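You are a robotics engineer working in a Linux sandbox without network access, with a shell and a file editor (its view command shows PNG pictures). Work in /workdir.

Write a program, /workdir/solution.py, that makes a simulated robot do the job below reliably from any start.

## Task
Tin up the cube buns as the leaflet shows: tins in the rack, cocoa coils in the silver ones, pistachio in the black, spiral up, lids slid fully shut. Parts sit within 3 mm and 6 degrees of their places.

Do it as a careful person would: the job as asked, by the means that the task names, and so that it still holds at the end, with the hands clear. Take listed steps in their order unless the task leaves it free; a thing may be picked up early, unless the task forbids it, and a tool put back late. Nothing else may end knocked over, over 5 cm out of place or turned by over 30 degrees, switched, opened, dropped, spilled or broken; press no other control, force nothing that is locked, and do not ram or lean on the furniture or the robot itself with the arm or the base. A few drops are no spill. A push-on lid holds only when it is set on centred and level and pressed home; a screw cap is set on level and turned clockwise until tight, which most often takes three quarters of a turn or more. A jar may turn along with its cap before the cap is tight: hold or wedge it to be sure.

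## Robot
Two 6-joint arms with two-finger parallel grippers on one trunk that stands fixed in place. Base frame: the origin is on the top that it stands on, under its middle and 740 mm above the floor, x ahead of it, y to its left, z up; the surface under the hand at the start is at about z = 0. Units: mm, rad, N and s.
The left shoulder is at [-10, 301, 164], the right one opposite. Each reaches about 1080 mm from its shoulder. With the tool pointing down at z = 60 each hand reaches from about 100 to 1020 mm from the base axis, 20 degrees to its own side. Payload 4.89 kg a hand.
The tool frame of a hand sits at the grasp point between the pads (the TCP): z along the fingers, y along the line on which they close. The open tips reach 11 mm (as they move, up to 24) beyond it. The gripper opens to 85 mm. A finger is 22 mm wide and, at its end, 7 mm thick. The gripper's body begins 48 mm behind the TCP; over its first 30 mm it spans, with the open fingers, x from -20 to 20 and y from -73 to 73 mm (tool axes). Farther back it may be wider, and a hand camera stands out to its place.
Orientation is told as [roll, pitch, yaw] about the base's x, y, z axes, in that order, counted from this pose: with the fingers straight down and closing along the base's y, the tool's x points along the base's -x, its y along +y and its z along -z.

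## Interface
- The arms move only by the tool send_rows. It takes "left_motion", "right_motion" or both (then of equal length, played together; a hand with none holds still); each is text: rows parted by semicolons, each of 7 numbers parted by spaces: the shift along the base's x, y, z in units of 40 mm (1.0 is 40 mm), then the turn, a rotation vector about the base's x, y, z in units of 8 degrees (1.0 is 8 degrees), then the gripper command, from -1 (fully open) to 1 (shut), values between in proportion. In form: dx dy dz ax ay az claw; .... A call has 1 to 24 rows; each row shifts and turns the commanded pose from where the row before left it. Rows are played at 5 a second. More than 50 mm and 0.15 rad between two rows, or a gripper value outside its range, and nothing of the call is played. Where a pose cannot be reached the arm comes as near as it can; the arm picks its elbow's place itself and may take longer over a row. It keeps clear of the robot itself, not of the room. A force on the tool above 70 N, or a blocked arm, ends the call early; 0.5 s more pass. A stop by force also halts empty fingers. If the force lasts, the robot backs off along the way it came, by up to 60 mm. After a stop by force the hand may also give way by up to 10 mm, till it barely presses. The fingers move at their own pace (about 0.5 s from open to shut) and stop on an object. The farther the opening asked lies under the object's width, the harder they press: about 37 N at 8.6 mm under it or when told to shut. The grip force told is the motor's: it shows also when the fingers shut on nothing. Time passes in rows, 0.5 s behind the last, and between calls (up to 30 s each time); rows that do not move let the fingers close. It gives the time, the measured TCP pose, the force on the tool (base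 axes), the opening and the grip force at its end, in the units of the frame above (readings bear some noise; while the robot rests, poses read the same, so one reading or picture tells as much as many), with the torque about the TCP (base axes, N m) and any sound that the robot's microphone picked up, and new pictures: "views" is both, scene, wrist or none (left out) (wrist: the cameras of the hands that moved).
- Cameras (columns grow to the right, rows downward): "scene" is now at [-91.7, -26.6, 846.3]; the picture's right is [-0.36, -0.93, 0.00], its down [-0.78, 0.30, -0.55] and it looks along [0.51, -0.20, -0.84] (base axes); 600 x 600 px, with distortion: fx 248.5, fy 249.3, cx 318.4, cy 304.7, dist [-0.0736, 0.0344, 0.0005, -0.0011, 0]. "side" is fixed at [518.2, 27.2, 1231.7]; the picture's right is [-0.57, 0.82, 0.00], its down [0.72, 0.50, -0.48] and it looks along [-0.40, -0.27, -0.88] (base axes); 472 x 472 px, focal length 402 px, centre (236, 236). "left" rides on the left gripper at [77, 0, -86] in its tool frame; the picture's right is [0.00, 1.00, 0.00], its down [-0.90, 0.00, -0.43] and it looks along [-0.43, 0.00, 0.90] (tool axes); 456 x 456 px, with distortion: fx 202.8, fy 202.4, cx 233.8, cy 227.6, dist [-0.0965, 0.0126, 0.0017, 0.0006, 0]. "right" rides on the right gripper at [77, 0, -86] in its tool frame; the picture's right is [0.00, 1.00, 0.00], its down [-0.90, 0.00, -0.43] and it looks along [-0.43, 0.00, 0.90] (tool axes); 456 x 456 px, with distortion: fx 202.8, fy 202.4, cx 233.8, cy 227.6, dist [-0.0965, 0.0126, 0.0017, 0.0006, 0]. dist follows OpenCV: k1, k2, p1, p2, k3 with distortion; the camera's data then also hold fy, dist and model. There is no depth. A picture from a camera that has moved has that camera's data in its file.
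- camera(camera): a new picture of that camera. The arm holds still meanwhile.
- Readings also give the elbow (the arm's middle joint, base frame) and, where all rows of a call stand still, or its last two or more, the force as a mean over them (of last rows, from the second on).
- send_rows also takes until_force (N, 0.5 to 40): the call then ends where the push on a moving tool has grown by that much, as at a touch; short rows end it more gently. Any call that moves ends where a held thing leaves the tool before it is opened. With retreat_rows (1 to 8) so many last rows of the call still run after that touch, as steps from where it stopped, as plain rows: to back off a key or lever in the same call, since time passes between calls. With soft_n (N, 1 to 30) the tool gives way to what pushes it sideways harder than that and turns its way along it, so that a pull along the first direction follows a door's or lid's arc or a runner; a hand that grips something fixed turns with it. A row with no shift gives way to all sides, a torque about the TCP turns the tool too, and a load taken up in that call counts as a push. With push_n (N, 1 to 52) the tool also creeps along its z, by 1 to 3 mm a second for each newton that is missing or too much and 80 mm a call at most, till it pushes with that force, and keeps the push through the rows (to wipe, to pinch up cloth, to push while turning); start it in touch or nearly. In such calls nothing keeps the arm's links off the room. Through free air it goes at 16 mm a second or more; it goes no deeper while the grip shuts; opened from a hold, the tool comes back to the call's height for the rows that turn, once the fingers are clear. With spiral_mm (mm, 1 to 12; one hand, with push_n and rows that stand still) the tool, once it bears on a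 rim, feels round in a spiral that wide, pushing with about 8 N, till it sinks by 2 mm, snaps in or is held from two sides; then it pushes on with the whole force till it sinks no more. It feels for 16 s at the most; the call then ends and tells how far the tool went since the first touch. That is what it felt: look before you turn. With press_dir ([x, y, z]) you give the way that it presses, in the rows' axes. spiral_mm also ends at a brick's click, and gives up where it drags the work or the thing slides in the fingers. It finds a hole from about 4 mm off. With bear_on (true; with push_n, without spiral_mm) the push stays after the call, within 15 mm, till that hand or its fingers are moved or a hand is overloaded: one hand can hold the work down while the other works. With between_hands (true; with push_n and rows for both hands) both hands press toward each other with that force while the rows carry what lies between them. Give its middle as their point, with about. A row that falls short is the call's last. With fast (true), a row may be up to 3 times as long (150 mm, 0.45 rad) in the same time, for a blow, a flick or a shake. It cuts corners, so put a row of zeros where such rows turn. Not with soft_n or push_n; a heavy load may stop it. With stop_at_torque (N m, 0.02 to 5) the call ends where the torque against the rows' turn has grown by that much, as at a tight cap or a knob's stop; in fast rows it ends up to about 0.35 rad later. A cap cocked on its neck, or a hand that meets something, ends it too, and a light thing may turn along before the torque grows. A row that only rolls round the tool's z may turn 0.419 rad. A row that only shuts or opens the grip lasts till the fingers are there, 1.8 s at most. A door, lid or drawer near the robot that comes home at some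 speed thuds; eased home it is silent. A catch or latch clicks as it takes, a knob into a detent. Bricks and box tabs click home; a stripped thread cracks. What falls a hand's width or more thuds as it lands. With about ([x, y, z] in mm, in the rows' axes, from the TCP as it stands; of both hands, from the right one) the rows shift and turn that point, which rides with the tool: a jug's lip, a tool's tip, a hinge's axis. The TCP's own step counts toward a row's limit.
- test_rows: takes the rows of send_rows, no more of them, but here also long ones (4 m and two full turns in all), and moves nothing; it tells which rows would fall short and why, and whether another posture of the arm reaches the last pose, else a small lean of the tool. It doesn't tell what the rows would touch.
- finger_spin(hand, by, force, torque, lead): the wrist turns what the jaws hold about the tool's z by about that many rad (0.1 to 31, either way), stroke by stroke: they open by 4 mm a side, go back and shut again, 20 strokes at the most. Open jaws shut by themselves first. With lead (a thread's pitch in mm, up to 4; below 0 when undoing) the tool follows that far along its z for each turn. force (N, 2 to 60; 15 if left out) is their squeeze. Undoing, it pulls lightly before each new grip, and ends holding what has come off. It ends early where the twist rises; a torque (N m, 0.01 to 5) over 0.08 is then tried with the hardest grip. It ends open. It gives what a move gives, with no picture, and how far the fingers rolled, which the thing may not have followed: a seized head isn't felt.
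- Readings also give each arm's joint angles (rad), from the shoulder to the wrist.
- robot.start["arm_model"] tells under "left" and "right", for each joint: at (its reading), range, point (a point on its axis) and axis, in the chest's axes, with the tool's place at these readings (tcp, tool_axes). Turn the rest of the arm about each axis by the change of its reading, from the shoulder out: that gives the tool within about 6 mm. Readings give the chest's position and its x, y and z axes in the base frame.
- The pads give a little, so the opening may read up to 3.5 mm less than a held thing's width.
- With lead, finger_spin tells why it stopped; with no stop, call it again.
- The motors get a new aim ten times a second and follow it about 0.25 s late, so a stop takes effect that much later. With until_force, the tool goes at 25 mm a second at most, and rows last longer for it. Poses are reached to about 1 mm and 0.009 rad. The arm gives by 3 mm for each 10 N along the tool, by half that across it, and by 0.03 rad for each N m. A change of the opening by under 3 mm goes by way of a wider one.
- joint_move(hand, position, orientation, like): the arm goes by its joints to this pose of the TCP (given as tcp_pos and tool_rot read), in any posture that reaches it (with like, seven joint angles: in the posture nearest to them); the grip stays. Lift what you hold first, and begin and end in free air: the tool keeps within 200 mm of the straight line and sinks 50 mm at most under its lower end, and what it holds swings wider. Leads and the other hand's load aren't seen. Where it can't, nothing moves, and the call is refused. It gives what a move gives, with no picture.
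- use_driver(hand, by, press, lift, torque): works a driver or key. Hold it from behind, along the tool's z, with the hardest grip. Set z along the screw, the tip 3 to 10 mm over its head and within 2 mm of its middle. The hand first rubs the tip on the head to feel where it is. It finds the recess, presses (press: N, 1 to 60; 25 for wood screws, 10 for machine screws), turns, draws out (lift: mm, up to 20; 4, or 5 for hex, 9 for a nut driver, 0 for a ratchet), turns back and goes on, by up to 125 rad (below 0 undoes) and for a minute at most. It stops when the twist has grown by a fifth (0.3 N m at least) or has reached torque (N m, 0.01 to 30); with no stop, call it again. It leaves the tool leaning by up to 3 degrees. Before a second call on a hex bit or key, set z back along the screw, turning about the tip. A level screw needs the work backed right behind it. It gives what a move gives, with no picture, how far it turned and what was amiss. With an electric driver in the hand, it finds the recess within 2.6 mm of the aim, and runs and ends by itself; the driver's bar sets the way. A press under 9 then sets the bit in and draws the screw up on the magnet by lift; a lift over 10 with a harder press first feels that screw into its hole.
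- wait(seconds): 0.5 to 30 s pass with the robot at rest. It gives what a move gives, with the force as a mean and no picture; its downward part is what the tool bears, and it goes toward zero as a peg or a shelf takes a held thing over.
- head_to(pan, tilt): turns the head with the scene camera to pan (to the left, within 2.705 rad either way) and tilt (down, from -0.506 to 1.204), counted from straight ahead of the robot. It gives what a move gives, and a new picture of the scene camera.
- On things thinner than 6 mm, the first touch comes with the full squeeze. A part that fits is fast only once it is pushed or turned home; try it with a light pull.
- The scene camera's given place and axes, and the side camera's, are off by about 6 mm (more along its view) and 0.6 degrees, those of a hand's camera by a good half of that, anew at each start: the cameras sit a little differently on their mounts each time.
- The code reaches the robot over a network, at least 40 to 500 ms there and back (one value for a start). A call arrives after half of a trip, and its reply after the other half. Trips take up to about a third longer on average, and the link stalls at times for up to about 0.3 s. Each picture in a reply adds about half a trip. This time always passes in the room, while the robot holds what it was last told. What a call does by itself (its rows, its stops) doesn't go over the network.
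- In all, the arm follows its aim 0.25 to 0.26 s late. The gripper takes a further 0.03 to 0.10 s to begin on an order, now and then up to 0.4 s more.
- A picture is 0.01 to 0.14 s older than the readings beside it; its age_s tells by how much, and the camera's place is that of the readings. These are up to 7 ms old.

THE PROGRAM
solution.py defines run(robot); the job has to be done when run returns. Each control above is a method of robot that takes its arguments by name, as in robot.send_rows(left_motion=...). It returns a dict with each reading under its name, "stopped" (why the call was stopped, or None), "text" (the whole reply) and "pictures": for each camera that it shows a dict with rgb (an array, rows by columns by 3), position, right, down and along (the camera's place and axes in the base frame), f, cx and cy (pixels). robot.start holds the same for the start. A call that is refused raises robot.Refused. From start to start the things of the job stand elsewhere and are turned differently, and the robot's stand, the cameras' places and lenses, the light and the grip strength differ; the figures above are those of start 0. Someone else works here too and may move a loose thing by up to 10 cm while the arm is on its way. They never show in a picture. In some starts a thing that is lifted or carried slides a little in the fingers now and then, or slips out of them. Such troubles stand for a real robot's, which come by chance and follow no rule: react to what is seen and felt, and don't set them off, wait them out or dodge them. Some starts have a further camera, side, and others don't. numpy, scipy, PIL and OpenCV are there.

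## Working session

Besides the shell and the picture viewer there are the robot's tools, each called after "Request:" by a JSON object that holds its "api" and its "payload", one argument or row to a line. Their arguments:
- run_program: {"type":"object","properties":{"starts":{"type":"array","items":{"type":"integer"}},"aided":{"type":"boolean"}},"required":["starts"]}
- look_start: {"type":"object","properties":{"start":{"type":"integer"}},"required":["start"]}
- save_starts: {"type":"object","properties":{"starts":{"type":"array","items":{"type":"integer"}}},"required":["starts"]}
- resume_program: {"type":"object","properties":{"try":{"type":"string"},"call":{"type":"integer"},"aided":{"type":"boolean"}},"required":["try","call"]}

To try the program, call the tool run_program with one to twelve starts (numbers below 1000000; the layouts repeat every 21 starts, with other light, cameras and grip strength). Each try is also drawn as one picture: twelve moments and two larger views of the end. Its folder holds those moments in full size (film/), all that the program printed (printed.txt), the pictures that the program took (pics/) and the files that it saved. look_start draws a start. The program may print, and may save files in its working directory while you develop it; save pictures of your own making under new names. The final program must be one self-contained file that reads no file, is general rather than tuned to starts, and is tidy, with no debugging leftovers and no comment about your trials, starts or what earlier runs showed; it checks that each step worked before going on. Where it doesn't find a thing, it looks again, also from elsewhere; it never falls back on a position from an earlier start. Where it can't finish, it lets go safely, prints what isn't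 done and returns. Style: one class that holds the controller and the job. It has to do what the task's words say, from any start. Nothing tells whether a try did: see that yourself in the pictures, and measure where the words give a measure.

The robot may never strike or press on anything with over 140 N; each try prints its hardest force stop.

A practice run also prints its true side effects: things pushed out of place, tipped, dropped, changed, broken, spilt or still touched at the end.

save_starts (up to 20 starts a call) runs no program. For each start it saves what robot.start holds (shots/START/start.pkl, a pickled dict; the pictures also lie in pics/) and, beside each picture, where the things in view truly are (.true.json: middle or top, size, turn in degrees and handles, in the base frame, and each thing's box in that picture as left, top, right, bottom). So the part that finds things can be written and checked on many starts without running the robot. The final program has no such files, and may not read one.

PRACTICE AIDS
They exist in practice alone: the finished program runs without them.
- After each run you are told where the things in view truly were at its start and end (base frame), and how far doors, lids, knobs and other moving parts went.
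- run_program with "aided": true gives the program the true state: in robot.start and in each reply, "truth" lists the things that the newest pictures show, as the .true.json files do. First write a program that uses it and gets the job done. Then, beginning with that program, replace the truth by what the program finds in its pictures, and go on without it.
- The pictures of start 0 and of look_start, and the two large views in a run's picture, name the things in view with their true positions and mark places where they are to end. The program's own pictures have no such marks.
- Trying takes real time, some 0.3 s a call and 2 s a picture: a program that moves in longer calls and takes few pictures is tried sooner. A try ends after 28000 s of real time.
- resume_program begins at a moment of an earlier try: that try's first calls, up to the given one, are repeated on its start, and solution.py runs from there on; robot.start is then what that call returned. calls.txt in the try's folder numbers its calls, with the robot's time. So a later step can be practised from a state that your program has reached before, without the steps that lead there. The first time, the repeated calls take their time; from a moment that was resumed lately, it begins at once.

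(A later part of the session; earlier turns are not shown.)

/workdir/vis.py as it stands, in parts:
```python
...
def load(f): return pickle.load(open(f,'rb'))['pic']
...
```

```bash
cd /workdir; cat dims.py; cat show.py; cat tab.py; cat layouts.py; ls runs runs/009_start0 runs/009_start0/pics | head -60
```

```text
from vis import *
from scipy.optimize import least_squares
import sys
def fingermask():
    m=np.zeros((456,456),np.uint8)
    poly=np.array([(0,335),(50,300),(100,292),(135,248),(172,248),(172,340),(290,340),(290,248),(330,248),(365,292),(415,300),(456,335),(456,456),(0,456)])
    cv2.fillPoly(m,[poly],1); return m
FM=fingermask()
def place(P,pose):
    a=np.radians(pose[2]);R=np.array([[np.cos(a),-np.sin(a),0],[np.sin(a),np.cos(a),0],[0,0,1]])
    return P@R.T+[pose[0],pose[1],0]
def rack(d):
    S=[]
    def add(a,b,n,tag,vis=None):
        a=np.array(a,float);b=np.array(b,float)
        for i in range(n): S.append((a+(b-a)*i/n,a+(b-a)*(i+1)/n,tag))
    L,W,z=d['L'],d['W'],d['zp']
    add((-175,-W,z),(175,-W,z),14,'front'); add((-L,-42,z),(-L,-10,z),2,'end');add((L,-42,z),(L,-10,z),2,'end')
    for k in (-1.5,-.5,.5,1.5):
        cx=k*d['pitch'];cy=d['cy']
        for s in(-1,1):
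            r,zr=d['rim'],d['zr']
            add((cx+s*r,cy-24,zr),(cx+s*r,cy+24,zr),2,'rim');add((cx-24,cy+s*r,zr),(cx+24,cy+s*r,zr),2,'rim')
            f=d['floor']
            add((cx+s*f,cy-22,z),(cx+s*f,cy+22,z),2,('floor',-s,0));add((cx-22,cy+s*f,z),(cx+22,cy+s*f,z),2,('floor',0,-s))
    return S
def profiles(p,img,A,B,cal,rng):
    t=np.linspace(0.05,0.95,8)[None,:,None]
    q=project(p,A[:,None]*(1-t)+B[:,None]*t,cal)
    d=q[:,-1]-q[:,0]; n=np.stack([-d[:,1],d[:,0]],-1); n/=np.linalg.norm(n,axis=1)[:,None]+1e-9
    off=np.arange(-rng,rng+.01,0.25)
    s=(q[:,:,None,:]+n[:,None,None,:]*off[None,None,:,None]).astype(np.float32)
    sh=s.shape[:3]
    v=cv2.remap(img,s[...,0].reshape(-1,sh[2]),s[...,1].reshape(-1,sh[2]),cv2.INTER_LINEAR).reshape(*sh,3).mean(1)
    g=np.linalg.norm(np.gradient(v,axis=1),axis=2)*4
    qi=np.clip(q.round().astype(int),0,455)
    ok=(q.min((1,2))>4)&(q.max((1,2))<451)&~FM[qi[...,1],qi[...,0]].any(1)
    return q.mean(1),n,off,g,ok
def solve(pics,model,d0,free,pose,cal,freecal=True,freepose=True,sched=(4,3,2,1.5,1.2,1,1,1),intr=False,fixcal=None):
    imgs=[cv2.GaussianBlur(p['rgb'].astype(np.float32),(0,0),0.6) for p in pics]
    x=np.r_[pose,cal,[d0[k] for k in free],0,0,0,0]
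    def mod(p,x):
        if not intr: return p
        q=dict(p);q['f']=p['f']+x[-4];q['fy']=p['fy']+x[-4];q['cx']=p['cx']+x[-3];q['cy']=p['cy']+x[-2];q['dist']=p['dist']+np.array([x[-1],0,0,0,0]);return q
    def geom(x):
        d=dict(d0);d.update(zip(free,x[9:]));S=model(d)
        return place(np.array([s[0] for s in S]),x[:3]),place(np.array([s[1] for s in S]),x[:3]),[s[2] for s in S],d
    x0=x.copy()
    for sig in sched:
        A,B,tags,d=geom(x);obs=[]
        for p,img in zip(pics,imgs):
            c,n,off,g,ok=profiles(mod(p,x),img,A,B,x[3:9],3*sig)
            for i,t in enumerate(tags):
                if isinstance(t,tuple):
                    nn=place(np.array([t[1],t[2],0.]),(0,0,x[2]));v=p['position']-A[i];v=v/v[2]
                    if t[0]=='floor' and not(0.0<v@nn<1.5): ok[i]=False
                    if t[0]=='out' and not(v@nn>0.1): ok[i]=False
            w=g**2*np.exp(-off**2/2/sig**2); m=(w*off).sum(1)/(w.sum(1)+1e-9)
            for _ in range(3):
                w=g**2*np.exp(-(off-m[:,None])**2/2/sig**2); m=(w*off).sum(1)/(w.sum(1)+1e-9)
            st=np.sqrt(w.sum(1)/np.exp(-off**2/2/sig**2).sum())
            obs.append((c+n*m[:,None],n,ok*st/(st+8)))
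        t=np.linspace(0.05,0.95,8)[None,:,None]
        def res(x):
            A,B,_,_=geom(x);X=A[:,None]*(1-t)+B[:,None]*t
            r=[((project(mod(p,x),X,x[3:9]).mean(1)-c)*n).sum(1)*w for p,(c,n,w) in zip(pics,obs)]
            pr=np.r_[[0.01 if freepose else 100]*3,np.array([.05,.05,.05,20,20,20])*(1 if freecal else 1e4),[0.02]*len(free),[0.02,0.02,0.02,1]]
            return np.r_[np.concatenate(r),(x-x0)*pr]
        o=least_squares(res,x,loss='cauchy',f_scale=sig*0.4,x_scale=np.r_[[1]*6,[.005]*3,[1]*len(free),1,1,1,.01],max_nfev=8);x=o.x
    A,B,tags,d=geom(x)
    r=o.fun[:-len(x)];r=r[r!=0]
    print('pose',x[:3].round(2),'cal',x[3:6].round(2),np.degrees(x[6:9]).round(2),{k:round(d[k],2) for k in free},'intr',x[-4:].round(3),'med',np.median(abs(r)).round(3),len(r))
    return x,d,A,B
def draw(p,A,B,cal,sc=3):
    im=cv2.resize(p['rgb'][:,:,::-1],None,fx=sc,fy=sc,interpolation=cv2.INTER_CUBIC)
    for a,b in zip(A,B):
        q=(project(p,np.array([a*.9+b*.1,a*.1+b*.9]),cal)+.5)*sc-.5
        if abs(q).max()<3000: cv2.line(im,tuple((q[0]*16).astype(int)),tuple((q[1]*16).astype(int)),(255,0,0),1,cv2.LINE_AA,4)
    return im
if __name__=='__main__':
    R='/workdir/runs/007_start0/'
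    pics=[load(R+f'rack{i}.pkl') for i in range(11)]
    d=dict(L=180,W=47,zp=3,pitch=90,cy=9,rim=32,zr=28.5,floor=29)
    x,d,A,B=solve(pics,rack,d,[],(260,-34,-89),np.zeros(6))
    x,d,A,B=solve(pics,rack,d,list(d),x[:3],x[3:9])
    x,d,A,B=solve(pics,rack,d,list(d),x[:3],x[3:9],sched=(1.5,1,1,1))
    solve(pics,rack,d,list(d),x[:3],x[3:9],sched=(1.5,1,1,1),intr=True)
    np.save('cal0.npy',x[3:9])
    cv2.imwrite('v.png',np.vstack([np.hstack([draw(pics[i],A,B,x[3:9],2)[:640] for i in ii]) for ii in((3,5),(1,10))]))
import sys,cv2,pickle,numpy as np
def load(f):
    if f.endswith('.pkl'): return pickle.load(open(f,'rb'))['pic']['rgb'][:,:,::-1].copy()
    return cv2.imread(f)
out=sys.argv[1]; sc=float(sys.argv[2]); cols=int(sys.argv[3]); fs=sys.argv[4:]
ims=[]
for f in fs:
    crop=None;flip=False
    if f.endswith('!'): flip=True; f=f[:-1]
    if '@' in f: f,c=f.split('@'); crop=list(map(int,c.split(',')))
    im=load(f)
    if crop: im=im[crop[1]:crop[3],crop[0]:crop[2]]
    if flip: im=im[::-1,::-1]
    im=cv2.resize(im,None,fx=sc,fy=sc,interpolation=cv2.INTER_CUBIC)
    cv2.putText(im,f.split('/')[-1],(3,14),0,0.45,(255,0,255))
    ims.append(im)
H=max(i.shape[0] for i in ims);W=max(i.shape[1] for i in ims)
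ims=[cv2.copyMakeBorder(i,0,H-i.shape[0],0,W-i.shape[1],0) for i in ims]
while len(ims)%cols: ims.append(np.zeros_like(ims[0]))
cv2.imwrite(out,np.vstack([np.hstack(ims[i:i+cols]) for i in range(0,len(ims),cols)]))
import json,pickle,sys,glob
import numpy as np
for n in map(int,sys.argv[1:]):
    s=pickle.load(open(f'shots/{n}/start.pkl','rb'))
    print('==',n,'L',s['left_tcp_pos'],'R',s['right_tcp_pos'],'head',s.get('head pan, tilt'),'chest',s['chest position'],list(s['pictures']))
    for c,p in s['pictures'].items():
        print('    ',c,p['position'],p['along'].round(2),p['f'],p['rgb'].shape)
    d=json.load(open(f'shots/{n}/pics/000_scene.true.json'))['things']
    for t in d:
        print('  ',t['name'][:14].ljust(14),[int(x) for x in t['centre']],[int(x) for x in t['size']],t['yaw'],t['tilt'],t['foot_top_z'])
import json,pickle,sys,glob
import numpy as np, cv2
W,H=520,330
def P(x,y): return (int((600-y)*0.38),int((760-x)*0.38))
tiles=[]
for n in range(21):
    im=np.full((H,W,3),255,np.uint8)
    s=pickle.load(open(f'shots/{n}/start.pkl','rb'))
    d=json.load(open(f'shots/{n}/pics/000_scene.true.json'))['things']
    ti=0
    for t in d:
        c=t['centre'];sz=t['size'];a=np.radians(t['yaw'])
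        R=np.array([[np.cos(a),-np.sin(a)],[np.sin(a),np.cos(a)]])
        col={'tin rack':(0,0,0),'cube tin':(200,0,0),'cocoa dough coil':(0,50,130),'pistachio dough coil':(0,170,0),'sliding lid':(0,0,255)}.get(t['name'],(150,150,150))
        if 'coil' in t['name']:
            cv2.circle(im,P(*c[:2]),8,col,-1 if t['tilt'] else 1)
        else:
            pts=[P(*(np.array(c[:2])+R@np.array([u*sz[0]/2,v*sz[1]/2]))) for u,v in((1,1),(1,-1),(-1,-1),(-1,1))]
            cv2.polylines(im,[np.array(pts)],True,col,1)
            cv2.line(im,P(*c[:2]),P(*(np.array(c[:2])+R@np.array([sz[0]/2,0]))),col,1)
            if t['name']=='cube tin':
                cv2.putText(im,str(ti),P(*c[:2]),0,0.4,(0,0,0));ti+=1
    for y in(420,-420): cv2.circle(im,P(60,y),int(75*.38),(100,100,100),2)
    for h in('left','right'): cv2.drawMarker(im,P(*s[h+'_tcp_pos'][:2]),(255,0,255))
    cv2.putText(im,f"{n} {'head' if s.get('head pan, tilt') else ''} {len(s['pictures'])}",(5,20),0,0.6,(0,0,0))
    cv2.rectangle(im,(0,0),(W-1,H-1),(0,0,0))
    tiles.append(im)
cv2.imwrite('lay1.png',np.vstack([np.hstack(tiles[i:i+3]) for i in range(0,12,3)]))
cv2.imwrite('lay2.png',np.vstack([np.hstack(tiles[i:i+3]) for i in range(12,21,3)]))
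runs:
002_start1
004_start0
005_start0
006_start0
007_start0
008_start0
009_start0

runs/009_start0:
above.pkl
calls.txt
done.pkl
film
film.png
held.pkl
pics
pre.pkl
printed.txt
solution.py
touch.pkl

runs/009_start0/pics:
074_right.json
074_right.png
077_right.json
077_right.png
082_right.json
082_right.png
085_right.json
085_right.png
090_right.json
090_right.png
093_right.json
093_right.png
099_right.json
099_right.png
107_right.json
107_right.png
110_right.json
110_right.png
111_right.json
111_right.png
```

View /workdir/lay1.png

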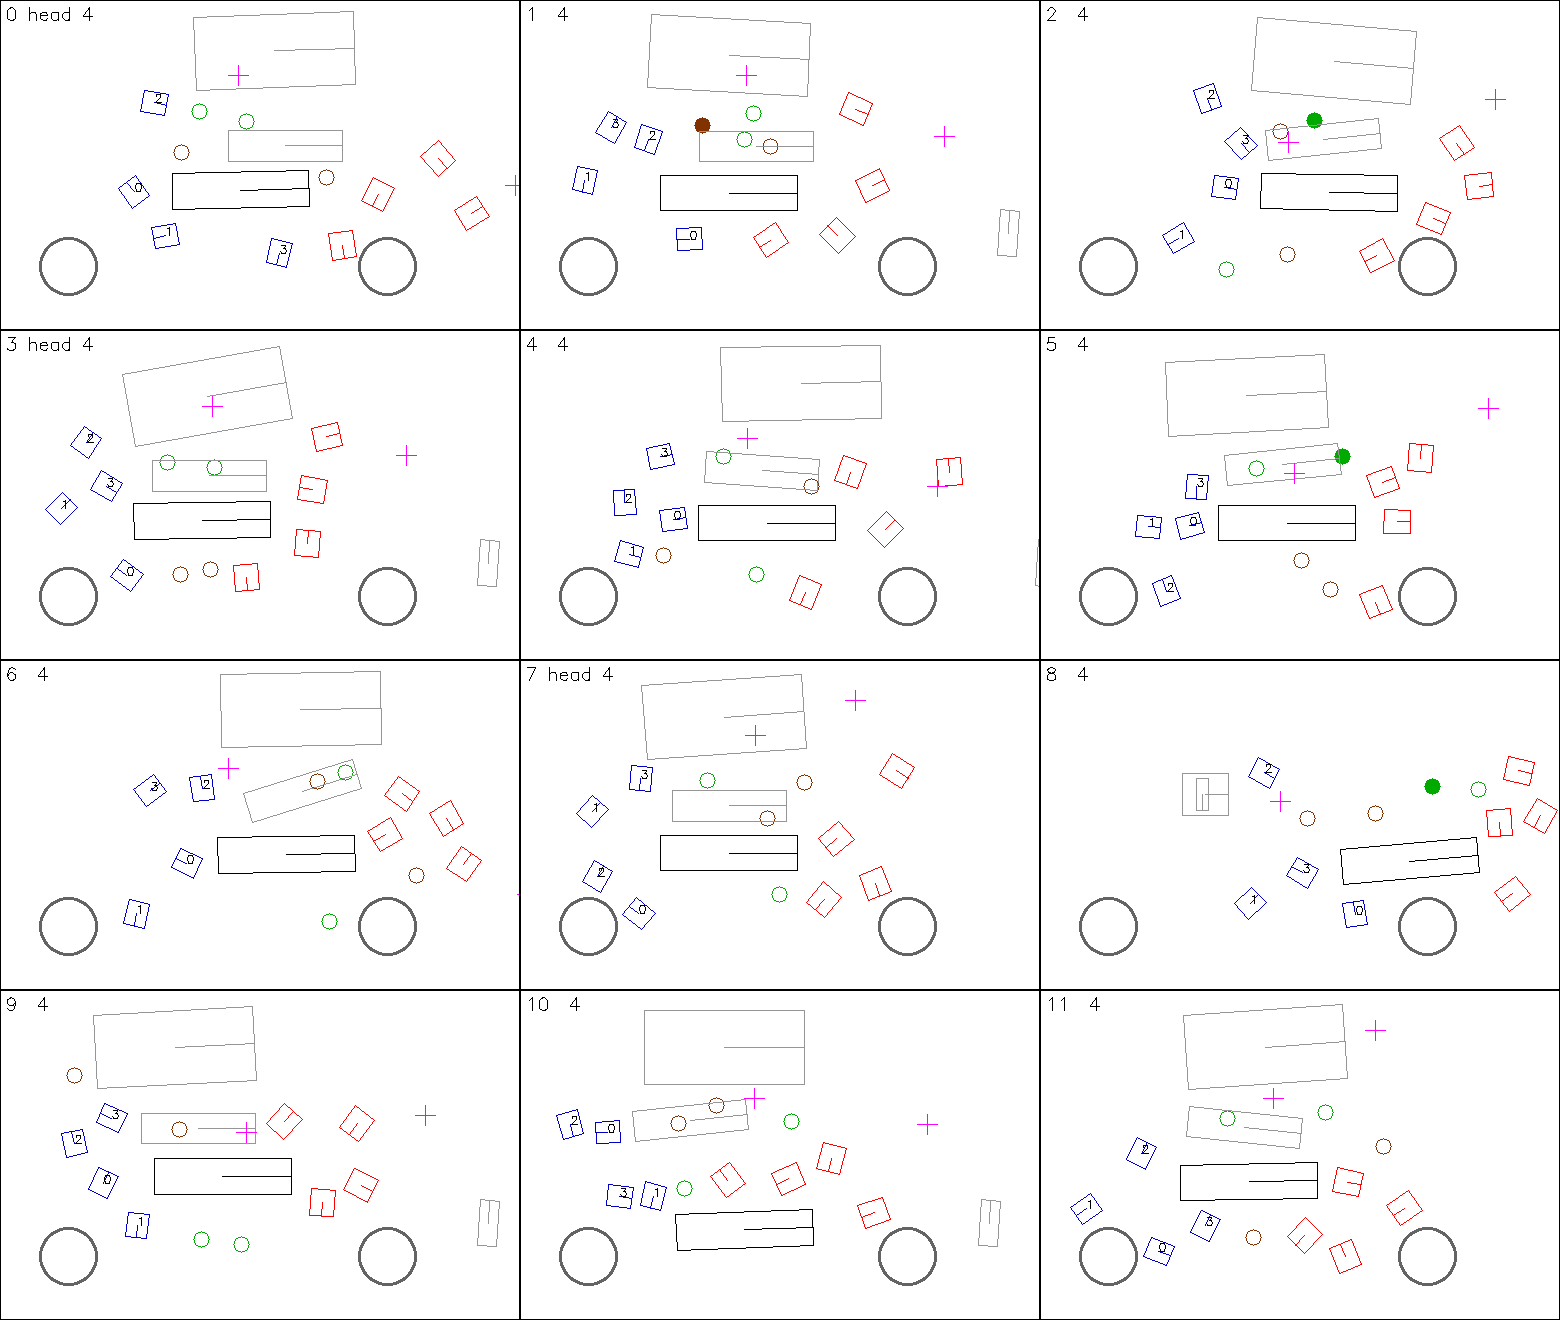

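View /workdir/lay2.png

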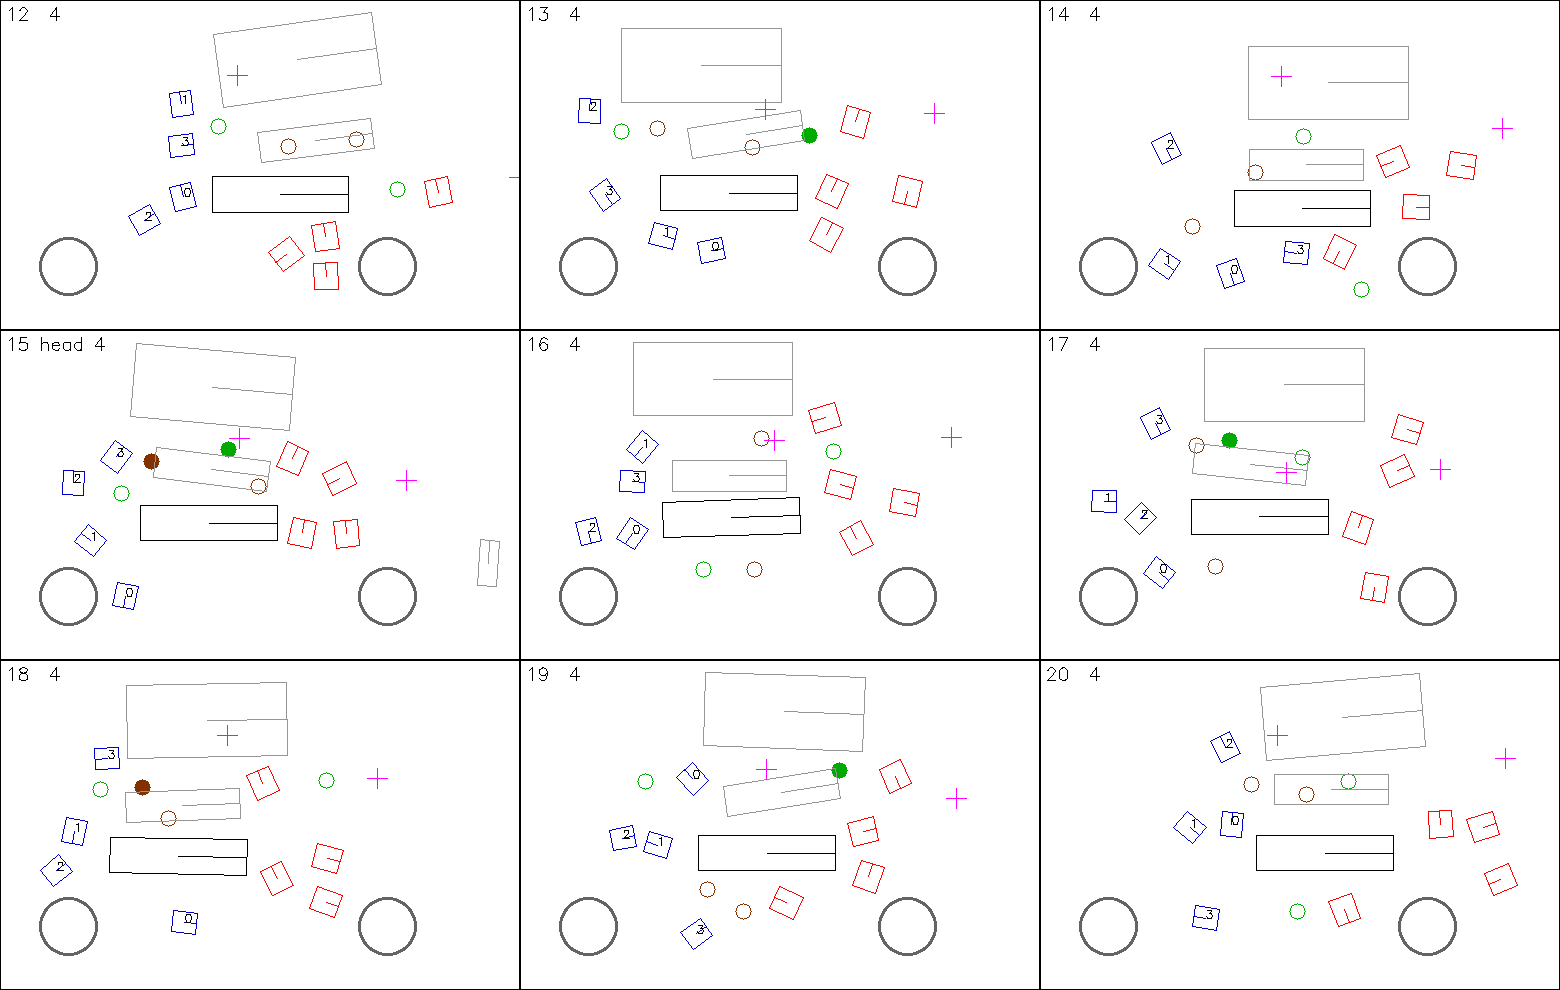

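View /workdir/start0/pics/000_scene.png

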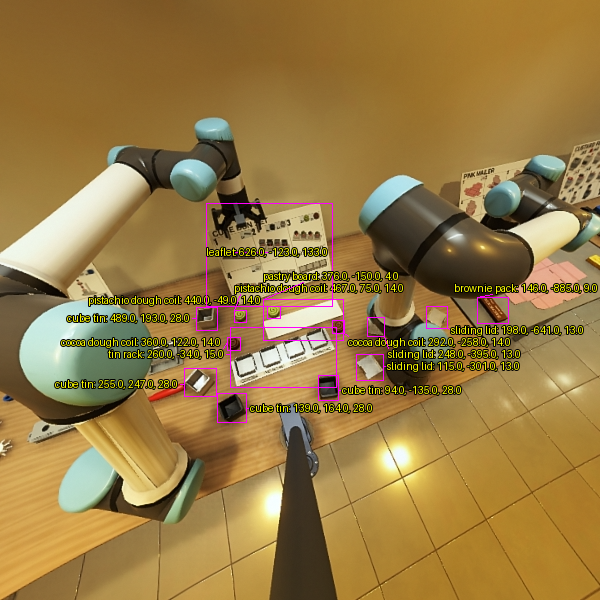

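```bash
cd /workdir; python tab.py 0 8 10; python - <<'E'
import pickle
s=pickle.load(open('shots/0/start.pkl','rb'))
for k,v in s.items():
    if k not in('pictures',): print(k, ':', str(v)[:1800])
print({k:(v if k!='rgb' else v.shape) for k,v in s['pictures']['left'].items()})
E
```

```text
== 0 L [560.1, -28.5, 317.2] R [272.0, -755.7, 254.6] head [-0.37, 0.993] chest [-0.0, -0.1, 164.0] ['scene', 'right', 'left', 'side']
     scene [-91.7 -26.6 846.3] [ 0.51 -0.2  -0.84] 248.5 (600, 600, 3)
     right [ 194.8 -755.8  340.8] [ 0.43  0.   -0.9 ] 202.8 (456, 456, 3)
     left [483.2 -29.  403.8] [ 0.43  0.   -0.9 ] 202.8 (456, 456, 3)
     side [ 518.2   27.2 1231.7] [-0.4  -0.27 -0.88] 401.8 (472, 472, 3)
   tin rack       [260, -34, 15] [360, 94, 29] -89.0 0 [0.0, 29.0]
   cube tin       [255, 247, 28] [64, 56, 56] 37.0 0 [0.0, 56.0]
   cocoa dough co [292, -258, 14] [43, 43, 28] -11.0 0 [0.0, 28.0]
   sliding lid    [115, -301, 13] [70, 63, 25] -171.0 0 [0.0, 25.0]
   cube tin       [139, 164, 28] [64, 56, 56] 101.0 0 [0.0, 56.0]
   pistachio doug [440, -49, 14] [43, 43, 27] -109.0 0 [0.0, 27.0]
   sliding lid    [198, -641, 13] [70, 63, 25] -59.0 0 [0.0, 25.0]
   cube tin       [489, 193, 28] [64, 56, 56] -101.0 0 [0.0, 56.0]
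   cocoa dough co [360, 122, 14] [43, 43, 28] -55.0 0 [0.0, 28.0]
   sliding lid    [342, -553, 13] [70, 63, 25] -138.0 0 [0.0, 25.0]
   cube tin       [94, -135, 28] [64, 56, 56] 167.0 0 [0.0, 56.0]
   pistachio doug [467, 75, 14] [43, 43, 27] -133.0 0 [0.0, 27.0]
   sliding lid    [248, -395, 13] [70, 63, 25] 153.0 0 [0.0, 25.0]
   leaflet        [626, -123, 133] [420, 193, 265] -88.0 0 [0.0, 265.0]
   brownie pack   [146, -885, 9] [120, 50, 18] -4.0 0 [0.0, 18.0]
   pastry board   [376, -150, 4] [300, 80, 8] -90.0 0 [0.0, 8.0]
== 8 L [387.2, -31.9, 324.6] R [173.1, -813.1, 250.5] head None chest [0.1, 0.2, 164.1] ['scene', 'right', 'left', 'side']
     scene [ 438.1 -352.1 1309.2] [-0.36 -0.06 -0.93] 438.5 (600, 600, 3)
     right [  96.6 -813.3  336.4] [ 0.43  0.   -0.9 ] 202.8 (456, 456, 3)
     left [310.4 -31.4 411.2] [ 0.43  0.   -0.9 ] 202.8 (456, 456, 3)
     side [-1058.6 -2435.    275.9] [ 0.26  0.86 -0.44] 368.2 (472, 472, 3)
   tin rack       [231, -373, 15] [360, 94, 29] -85.0 0 [0.0, 29.0]
   cube tin       [91, -229, 28] [64, 56, 56] 9.0 0 [0.0, 56.0]
   cocoa dough co [344, -104, 14] [43, 43, 28] -132.0 0 [0.0, 28.0]
   sliding lid    [145, -643, 13] [70, 63, 25] 128.0 0 [0.0, 25.0]
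   cube tin       [120, 47, 28] [64, 56, 56] -46.0 0 [0.0, 56.0]
   pistachio doug [420, -554, 14] [43, 43, 27] 107.0 0 [0.0, 27.0]
   sliding lid    [468, -660, 13] [70, 63, 25] -103.0 0 [0.0, 25.0]
   cube tin       [463, 10, 28] [64, 56, 56] -119.0 0 [0.0, 56.0]
   cocoa dough co [357, -284, 22] [43, 43, 28] -47.0 0 [8.0, 36.0]
   sliding lid    [350, -718, 13] [70, 63, 25] 150.0 0 [0.0, 25.0]
   cube tin       [200, -90, 28] [64, 56, 56] 59.0 0 [0.0, 56.0]
   pistachio doug [426, -433, 19] [43, 43, 27] 72.0 19 [-2.0, 41.0]
   sliding lid    [332, -610, 13] [70, 63, 25] -176.0 0 [0.0, 25.0]
   brownie pack   [146, -1085, 9] [120, 50, 18] -4.0 0 [0.0, 18.0]
   drying board   [406, 165, 10] [120, 110, 19] -90.0 0 [0.0, 19.0]
   docker frame   [406, 172, 24] [86, 30, 158] -180.0 90 [9.0, 39.0]
== 10 L [474.6, -16.8, 263.0] R [405.0, -471.2, 246.5] head None chest [-0.0, -0.2, 164.0] ['scene', 'right', 'left', 'side']
     scene [  -7.1 -172.9 1567.4] [-0.13 -0.04 -0.99] 403.5 (600, 600, 3)
     right [ 328.6 -471.5  332.2] [ 0.43 -0.   -0.9 ] 202.8 (456, 456, 3)
     left [398.3 -17.  349.3] [ 0.43  0.   -0.9 ] 202.8 (456, 456, 3)
     side [ -877.3 -2380.    396.9] [ 0.16  0.91 -0.37] 411.0 (472, 472, 3)
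   tin rack       [129, 8, 15] [360, 94, 29] -88.0 0 [0.0, 29.0]
   cube tin       [386, 369, 28] [64, 56, 56] 93.0 0 [0.0, 56.0]
   cocoa dough co [409, 183, 22] [43, 43, 28] 142.0 0 [8.0, 36.0]
   sliding lid    [263, -107, 13] [70, 63, 25] 113.0 0 [0.0, 25.0]
   cube tin       [217, 249, 28] [64, 56, 56] 166.0 0 [0.0, 56.0]
   pistachio doug [415, -114, 14] [43, 43, 27] 137.0 0 [0.0, 27.0]
   sliding lid    [174, -332, 13] [70, 63, 25] 109.0 0 [0.0, 25.0]
   cube tin       [406, 468, 28] [64, 56, 56] -164.0 0 [0.0, 56.0]
   cocoa dough co [455, 84, 22] [43, 43, 28] 129.0 0 [8.0, 36.0]
   sliding lid    [317, -220, 13] [70, 63, 25] 165.0 0 [0.0, 25.0]
   cube tin       [216, 338, 28] [64, 56, 56] -98.0 0 [0.0, 56.0]
   pistachio doug [237, 166, 14] [43, 43, 27] -6.0 0 [0.0, 27.0]
   sliding lid    [260, 53, 13] [70, 63, 25] 37.0 0 [0.0, 25.0]
   leaflet        [609, 62, 133] [420, 193, 265] -90.0 0 [0.0, 265.0]
   pastry board   [416, 151, 4] [300, 80, 8] -84.0 0 [0.0, 8.0]
   brownie pack   [146, -635, 9] [120, 50, 18] -4.0 0 [0.0, 18.0]
stopped : None
text : time: 0.0
left_tcp_pos: [560.1, -28.5, 317.2]
left_tool_rot: [0.0, 0.0, 0.002]
left_contact_force: [0.9, 0.0, 0.5]
left_moment: [0.03, -0.02, 0.0]
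left_gripper_width: 84.9
left_grip_force: 0.0
left_joint angles: [0.531, 0.403, 0.0, 1.157, 1.56, 1.571, 0.531]
left_elbow: [199.9, 330.7, 552.6]
right_tcp_pos: [272.0, -755.7, 254.6]
right_tool_rot: [0.0, 0.0, 0.0]
right_contact_force: [0.2, -0.4, -1.1]
right_moment: [-0.02, -0.01, 0.01]
right_gripper_width: 85.2
right_grip_force: 0.1
right_joint angles: [-1.353, -0.264, 0.0, 2.033, 1.77, 1.571, -1.353]
right_elbow: [44.6, -312.0, 573.2]
chest position: [-0.0, -0.1, 164.0]
chest axes: [[1.0, 0.0004, 0.0], [-0.0004, 1.0, 0.0], [0.0, 0.0, 1.0]]
head pan, tilt: [-0.37, 0.993]
time : 0.0
left_tcp_pos : [560.1, -28.5, 317.2]
left_tool_rot : [0.0, 0.0, 0.002]
left_contact_force : [0.9, 0.0, 0.5]
left_moment : [0.03, -0.02, 0.0]
left_gripper_width : 84.9
left_grip_force : 0.0
left_joint angles : [0.531, 0.403, 0.0, 1.157, 1.56, 1.571, 0.531]
left_elbow : [199.9, 330.7, 552.6]
right_tcp_pos : [272.0, -755.7, 254.6]
right_tool_rot : [0.0, 0.0, 0.0]
right_contact_force : [0.2, -0.4, -1.1]
right_moment : [-0.02, -0.01, 0.01]
right_gripper_width : 85.2
right_grip_force : 0.1
right_joint angles : [-1.353, -0.264, 0.0, 2.033, 1.77, 1.571, -1.353]
right_elbow : [44.6, -312.0, 573.2]
chest position : [-0.0, -0.1, 164.0]
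chest axes : [[1.0, 0.0004, 0.0], [-0.0004, 1.0, 0.0], [0.0, 0.0, 1.0]]
head pan, tilt : [-0.37, 0.993]
arm_model : {'left': {'at': [0.53023, 0.40247, 0.0, 1.15733, 1.55998, 1.57062, 0.53075], 'range': [[-2.96706, 2.96706], [-1.65806, 1.95477], [0.0, 0.0], [0.03491, 2.86234], [-1.15192, 4.76475], [-2.96706, 2.96706], [-3.05433, 3.05433]], 'point': [[60.0, 420.0, 0.0], [-9.8, 301.0, 0.0], [-9.8, 301.0, 0.0], [200.1, 329.8, 391.1], [538.2, 131.5, 395.4], [474.0, 22.0, 395.4], [560.2, -28.6, 295.4]], 'axis': [[0.0, 0.0, -1.0], [0.5058, 0.8627, 0.0], [0.0, 0.0, 0.0], [0.5058, 0.8627, 0.0], [-0.5058, -0.8627, 0.0], [0.8627, -0.5058, 0.0001], [0.0, 0.0002, 1.0]], 'slides': [False, False, False, False, False, False, False], 'tcp': [560.2, -28.7, 153.4], 'tool_axes': [[-1.0, -0.0005, 0.0], [-0.0005, 1.0, -0.0002], [0.0, -0.0002, -1.0]]}, 'right': {'at': [-1.35263, -0.2632, 0.0, 2.03348, 1.77029, 1.5708, -1.35263], 'range': [[-2.96706, 2.96706], [-1.65806, 1.95477], [0.0, 0.0], [0.03491, 2.86234], [-1.15192, 4.76475], [-2.96706, 2.96706], [-3.05433, 3.05433]], 'point': [[60.0, -420.0, 0.0], [194.7, -390.1, 0.0], [194.7, -390.1, 0.0], [42.9, -310.5, 410.4], [126.1, -685.7, 332.8], [250.1, -658.2, 332.8], [271.7, -755.8, 232.8]], 'axis': [[0.0, 0.0, 1.0], [0.9763, 0.2164, 0.0], [0.0, 0.0, 0.0], [0.9763, 0.2164, 0.0], [-0.9763, -0.2164, 0.0], [-0.2164, 0.9763, -0.0001], [0.0, -0.0001, -1.0]], 'slides': [False, False, False, False, False, False, False], 'tcp': [271.7, -755.8, 90.7], 'tool_axes': [[-1.0, 0.0, 0.0], [0.0, 1.0, -0.0001], [0.0, -0.0001, -1.0]]}}
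{'position': array([483.2, -29. , 403.8]), 'right': array([4.e-04, 1.e+00, 3.e-04]), 'down': array([ 9.028e-01, -5.000e-04,  4.301e-01]), 'along': array([ 4.301e-01,  1.000e-04, -9.028e-01]), 'f': 202.8, 'cx': 233.8, 'cy': 227.6, 'fy': 202.4, 'dist': array([-0.0965,  0.0126,  0.0017,  0.0006,  0.    ]), 'model': 'radial', 'age_s': 0.113, 'rgb': (456, 456, 3)}
```

```bash
cd /workdir; ls runs/007_start0/*.pkl runs/008_start0/*.pkl | xargs -n1 basename | tr '\n' ' '; python show.py v.png 1.1 3 runs/007_start0/rack1.pkl runs/007_start0/tin0.pkl runs/007_start0/coil0.pkl runs/008_start0/lid0.pkl runs/008_start0/tinheld.pkl runs/008_start0/coilheld.pkl runs/008_start0/coildone.pkl runs/009_start0/above.pkl runs/009_start0/done.pkl; python - <<'E'
import pickle
for n in range(40):
    s=pickle.load(open(f'shots/{n}/start.pkl','rb'))
    print(n, n%21, 'head' if s.get('head pan, tilt') else '-', s['pictures']['scene']['position'], list(s['pictures']), s['left_tcp_pos'], s['right_tcp_pos'], s['arm_model']['left']['point'][0], s['pictures']['left']['f'], s['pictures']['left']['rgb'].shape)
E
```

```text
coil0.pkl coil1.pkl coil2.pkl coil3.pkl rack0.pkl rack1.pkl rack10.pkl rack2.pkl rack3.pkl rack4.pkl rack5.pkl rack6.pkl rack7.pkl rack8.pkl rack9.pkl tin0.pkl tin1.pkl tin2.pkl tin3.pkl tin4.pkl tin5.pkl tin6.pkl coildone.pkl coilheld.pkl coilheld2.pkl coilin.pkl coilpre.pkl coilpre0.pkl lid0.pkl lid1.pkl lid2.pkl lid3.pkl lid4.pkl lid5.pkl rack0.pkl rack1.pkl rack2.pkl rack3.pkl tinheld.pkl tinheld2.pkl tinin.pkl tinpre.pkl 0 0 head [-91.7 -26.6 846.3] ['scene', 'right', 'left', 'side'] [560.1, -28.5, 317.2] [272.0, -755.7, 254.6] [60.0, 420.0, 0.0] 202.8 (456, 456, 3)
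1 1 - [   3.7 1049.9  781.7] ['scene', 'right', 'left', 'side'] [561.1, 4.9, 243.1] [401.1, -516.9, 266.2] [60.0, 420.0, 0.0] 202.8 (456, 456, 3)
2 2 - [ 458.7  543.7 1399.5] ['scene', 'right', 'left', 'side'] [384.4, -54.6, 315.3] [499.2, -598.0, 323.0] [60.0, 420.0, 0.0] 202.8 (456, 456, 3)
3 3 head [-92.4   9.4 839.9] ['scene', 'right', 'left', 'side'] [559.4, 41.8, 313.7] [429.4, -470.9, 239.0] [60.0, 420.0, 0.0] 202.8 (456, 456, 3)
4 4 - [-193.1   40.1 1540.4] ['scene', 'right', 'left', 'side'] [474.8, 0.2, 257.9] [348.8, -499.8, 256.1] [60.0, 420.0, 0.0] 202.8 (456, 456, 3)
5 5 - [ 412.1 1030.6 1039.7] ['scene', 'right', 'left', 'side'] [382.6, -68.6, 289.2] [552.8, -579.0, 276.1] [60.0, 420.0, 0.0] 202.8 (456, 456, 3)
6 6 - [ 484.  1123.   624.3] ['scene', 'right', 'left', 'side'] [474.7, -1.9, 285.1] [142.7, -787.9, 274.6] [60.0, 420.0, 0.0] 202.8 (456, 456, 3)
7 7 head [-97.6   4.8 836.2] ['scene', 'right', 'left', 'side'] [560.7, -19.3, 323.3] [653.3, -281.7, 271.9] [60.0, 420.0, 0.0] 202.8 (456, 456, 3)
8 8 - [ 438.1 -352.1 1309.2] ['scene', 'right', 'left', 'side'] [387.2, -31.9, 324.6] [173.1, -813.1, 250.5] [60.0, 420.0, 0.0] 202.8 (456, 456, 3)
9 9 - [ 263.   901.2 1381.5] ['scene', 'right', 'left', 'side'] [385.3, -49.2, 300.1] [429.2, -519.2, 247.3] [60.0, 420.0, 0.0] 202.8 (456, 456, 3)
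10 10 - [  -7.1 -172.9 1567.4] ['scene', 'right', 'left', 'side'] [474.6, -16.8, 263.0] [405.0, -471.2, 246.5] [60.0, 420.0, 0.0] 202.8 (456, 456, 3)
11 11 - [590.9 969.9 579.6] ['scene', 'right', 'left', 'side'] [474.4, -13.5, 289.9] [653.5, -282.0, 272.0] [60.0, 420.0, 0.0] 202.8 (456, 456, 3)
12 12 - [ 3.7210e+02 -7.0000e-01  1.3445e+03] ['scene', 'right', 'left', 'side'] [560.4, -25.4, 313.4] [292.5, -767.4, 285.1] [60.0, 420.0, 0.0] 202.8 (456, 456, 3)
13 13 - [-85.8 947.6 915.3] ['scene', 'right', 'left', 'side'] [472.3, -47.3, 273.2] [462.4, -491.1, 315.4] [60.0, 420.0, 0.0] 202.8 (456, 456, 3)
14 14 - [ 576.2   18.3 1200.1] ['scene', 'right', 'left', 'side'] [559.6, -36.5, 318.5] [420.8, -618.0, 302.9] [60.0, 420.0, 0.0] 202.8 (456, 456, 3)
15 15 head [-99.5   3.  834.6] ['scene', 'right', 'left', 'side'] [473.9, -30.3, 276.8] [363.6, -469.3, 297.7] [60.0, 420.0, 0.0] 202.8 (456, 456, 3)
16 16 - [ 181.7 -352.  1544.7] ['scene', 'right', 'left', 'side'] [469.6, -69.5, 252.8] [477.4, -536.2, 298.4] [60.0, 420.0, 0.0] 202.8 (456, 456, 3)
17 17 - [ 238.3 1134.8 1161.5] ['scene', 'right', 'left', 'side'] [385.3, -49.5, 328.8] [393.8, -453.9, 342.0] [60.0, 420.0, 0.0] 202.8 (456, 456, 3)
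18 18 - [-568.1 1262.3 1263.2] ['scene', 'right', 'left', 'side'] [561.1, 1.1, 245.2] [447.1, -393.1, 302.6] [60.0, 420.0, 0.0] 202.8 (456, 456, 3)
19 19 - [ 280.4 1130.   978.1] ['scene', 'right', 'left', 'side'] [472.4, -48.5, 280.0] [394.5, -549.0, 312.8] [60.0, 420.0, 0.0] 202.8 (456, 456, 3)
20 20 - [-1160.5  -392.3  1550.8] ['scene', 'right', 'left', 'side'] [560.4, -24.5, 306.4] [501.3, -624.7, 294.5] [60.0, 420.0, 0.0] 202.8 (456, 456, 3)
21 0 - [ 160.   617.1 1510.8] ['scene', 'right', 'left', 'side'] [474.9, -11.7, 294.4] [407.6, -461.3, 246.2] [60.0, 420.0, 0.0] 202.8 (456, 456, 3)
22 1 - [ -63.  1060.6  759. ] ['scene', 'right', 'left', 'side'] [385.6, -49.6, 345.6] [416.0, -507.4, 249.1] [60.0, 420.0, 0.0] 202.8 (456, 456, 3)
23 2 - [ 593.3 1121.4  502. ] ['scene', 'right', 'left', 'side'] [559.1, -46.1, 308.4] [535.9, -571.8, 318.3] [60.0, 420.0, 0.0] 202.8 (456, 456, 3)
24 3 - [ 125.7 1294.7 1086.3] ['scene', 'right', 'left', 'side'] [561.0, 4.3, 237.9] [572.5, -508.5, 252.4] [60.0, 420.0, 0.0] 202.8 (456, 456, 3)
25 4 - [ 251.1  557.1 1069.4] ['scene', 'right', 'left', 'side'] [474.2, -22.6, 278.3] [451.8, -486.0, 258.0] [60.0, 420.0, 0.0] 202.8 (456, 456, 3)
26 5 - [  80.4  561.6 1143.7] ['scene', 'right', 'left', 'side'] [383.3, -64.7, 289.7] [439.9, -487.9, 305.7] [60.0, 420.0, 0.0] 202.8 (456, 456, 3)
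27 6 - [457.1 739.6 526.4] ['scene', 'right', 'left', 'side'] [473.6, -32.8, 291.3] [397.2, -443.8, 309.0] [60.0, 420.0, 0.0] 202.8 (456, 456, 3)
28 7 head [-97.4   4.7 836.3] ['scene', 'right', 'left', 'side'] [471.7, -53.2, 275.2] [653.3, -282.0, 272.0] [60.0, 420.0, 0.0] 202.8 (456, 456, 3)
29 8 - [ 530.5   63.7 1517. ] ['scene', 'right', 'left', 'side'] [472.6, -43.6, 257.4] [176.3, -816.8, 326.7] [60.0, 420.0, 0.0] 202.8 (456, 456, 3)
30 9 - [196.7 949.  793.1] ['scene', 'right', 'left', 'side'] [383.7, -59.6, 324.3] [441.6, -580.5, 314.1] [60.0, 420.0, 0.0] 202.8 (456, 456, 3)
31 10 - [-229.6 1358.7 1076.8] ['scene', 'right', 'left', 'side'] [387.7, -24.9, 344.7] [411.7, -463.4, 316.0] [60.0, 420.0, 0.0] 202.8 (456, 456, 3)
32 11 head [-101.2    6.5  833.6] ['scene', 'right', 'left', 'side'] [474.2, -22.0, 265.6] [653.6, -281.9, 265.1] [60.0, 420.0, 0.0] 202.8 (456, 456, 3)
33 12 - [ 544.9  -21.4 1199.5] ['scene', 'right', 'left', 'side'] [385.1, -51.1, 329.0] [484.4, -571.7, 346.9] [60.0, 420.0, 0.0] 202.8 (456, 456, 3)
34 13 head [-8.660e+01 -6.000e-01  8.361e+02] ['scene', 'right', 'left', 'side'] [560.4, -27.2, 325.1] [469.9, -583.4, 262.8] [60.0, 420.0, 0.0] 202.8 (456, 456, 3)
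35 14 - [ 279.3 1106.6  891.1] ['scene', 'right', 'left', 'side'] [473.0, -39.0, 277.5] [407.4, -560.3, 313.1] [60.0, 420.0, 0.0] 202.8 (456, 456, 3)
36 15 - [-138.8 1357.2  958.7] ['scene', 'right', 'left', 'side'] [474.6, -13.9, 281.1] [416.8, -438.4, 247.3] [60.0, 420.0, 0.0] 202.8 (456, 456, 3)
37 16 - [-448.2 1328.3 1125.4] ['scene', 'right', 'left', 'side'] [561.1, -1.2, 244.7] [491.4, -531.4, 246.6] [60.0, 420.0, 0.0] 202.8 (456, 456, 3)
38 17 - [ 448.4  174.6 1283. ] ['scene', 'right', 'left', 'side'] [466.6, -87.7, 273.7] [424.1, -636.2, 314.7] [60.0, 420.0, 0.0] 202.8 (456, 456, 3)
39 18 - [ 283.3 1010.4  764.5] ['scene', 'right', 'left', 'side'] [558.7, 49.7, 280.8] [607.8, -465.7, 308.9] [60.0, 420.0, 0.0] 202.8 (456, 456, 3)
```

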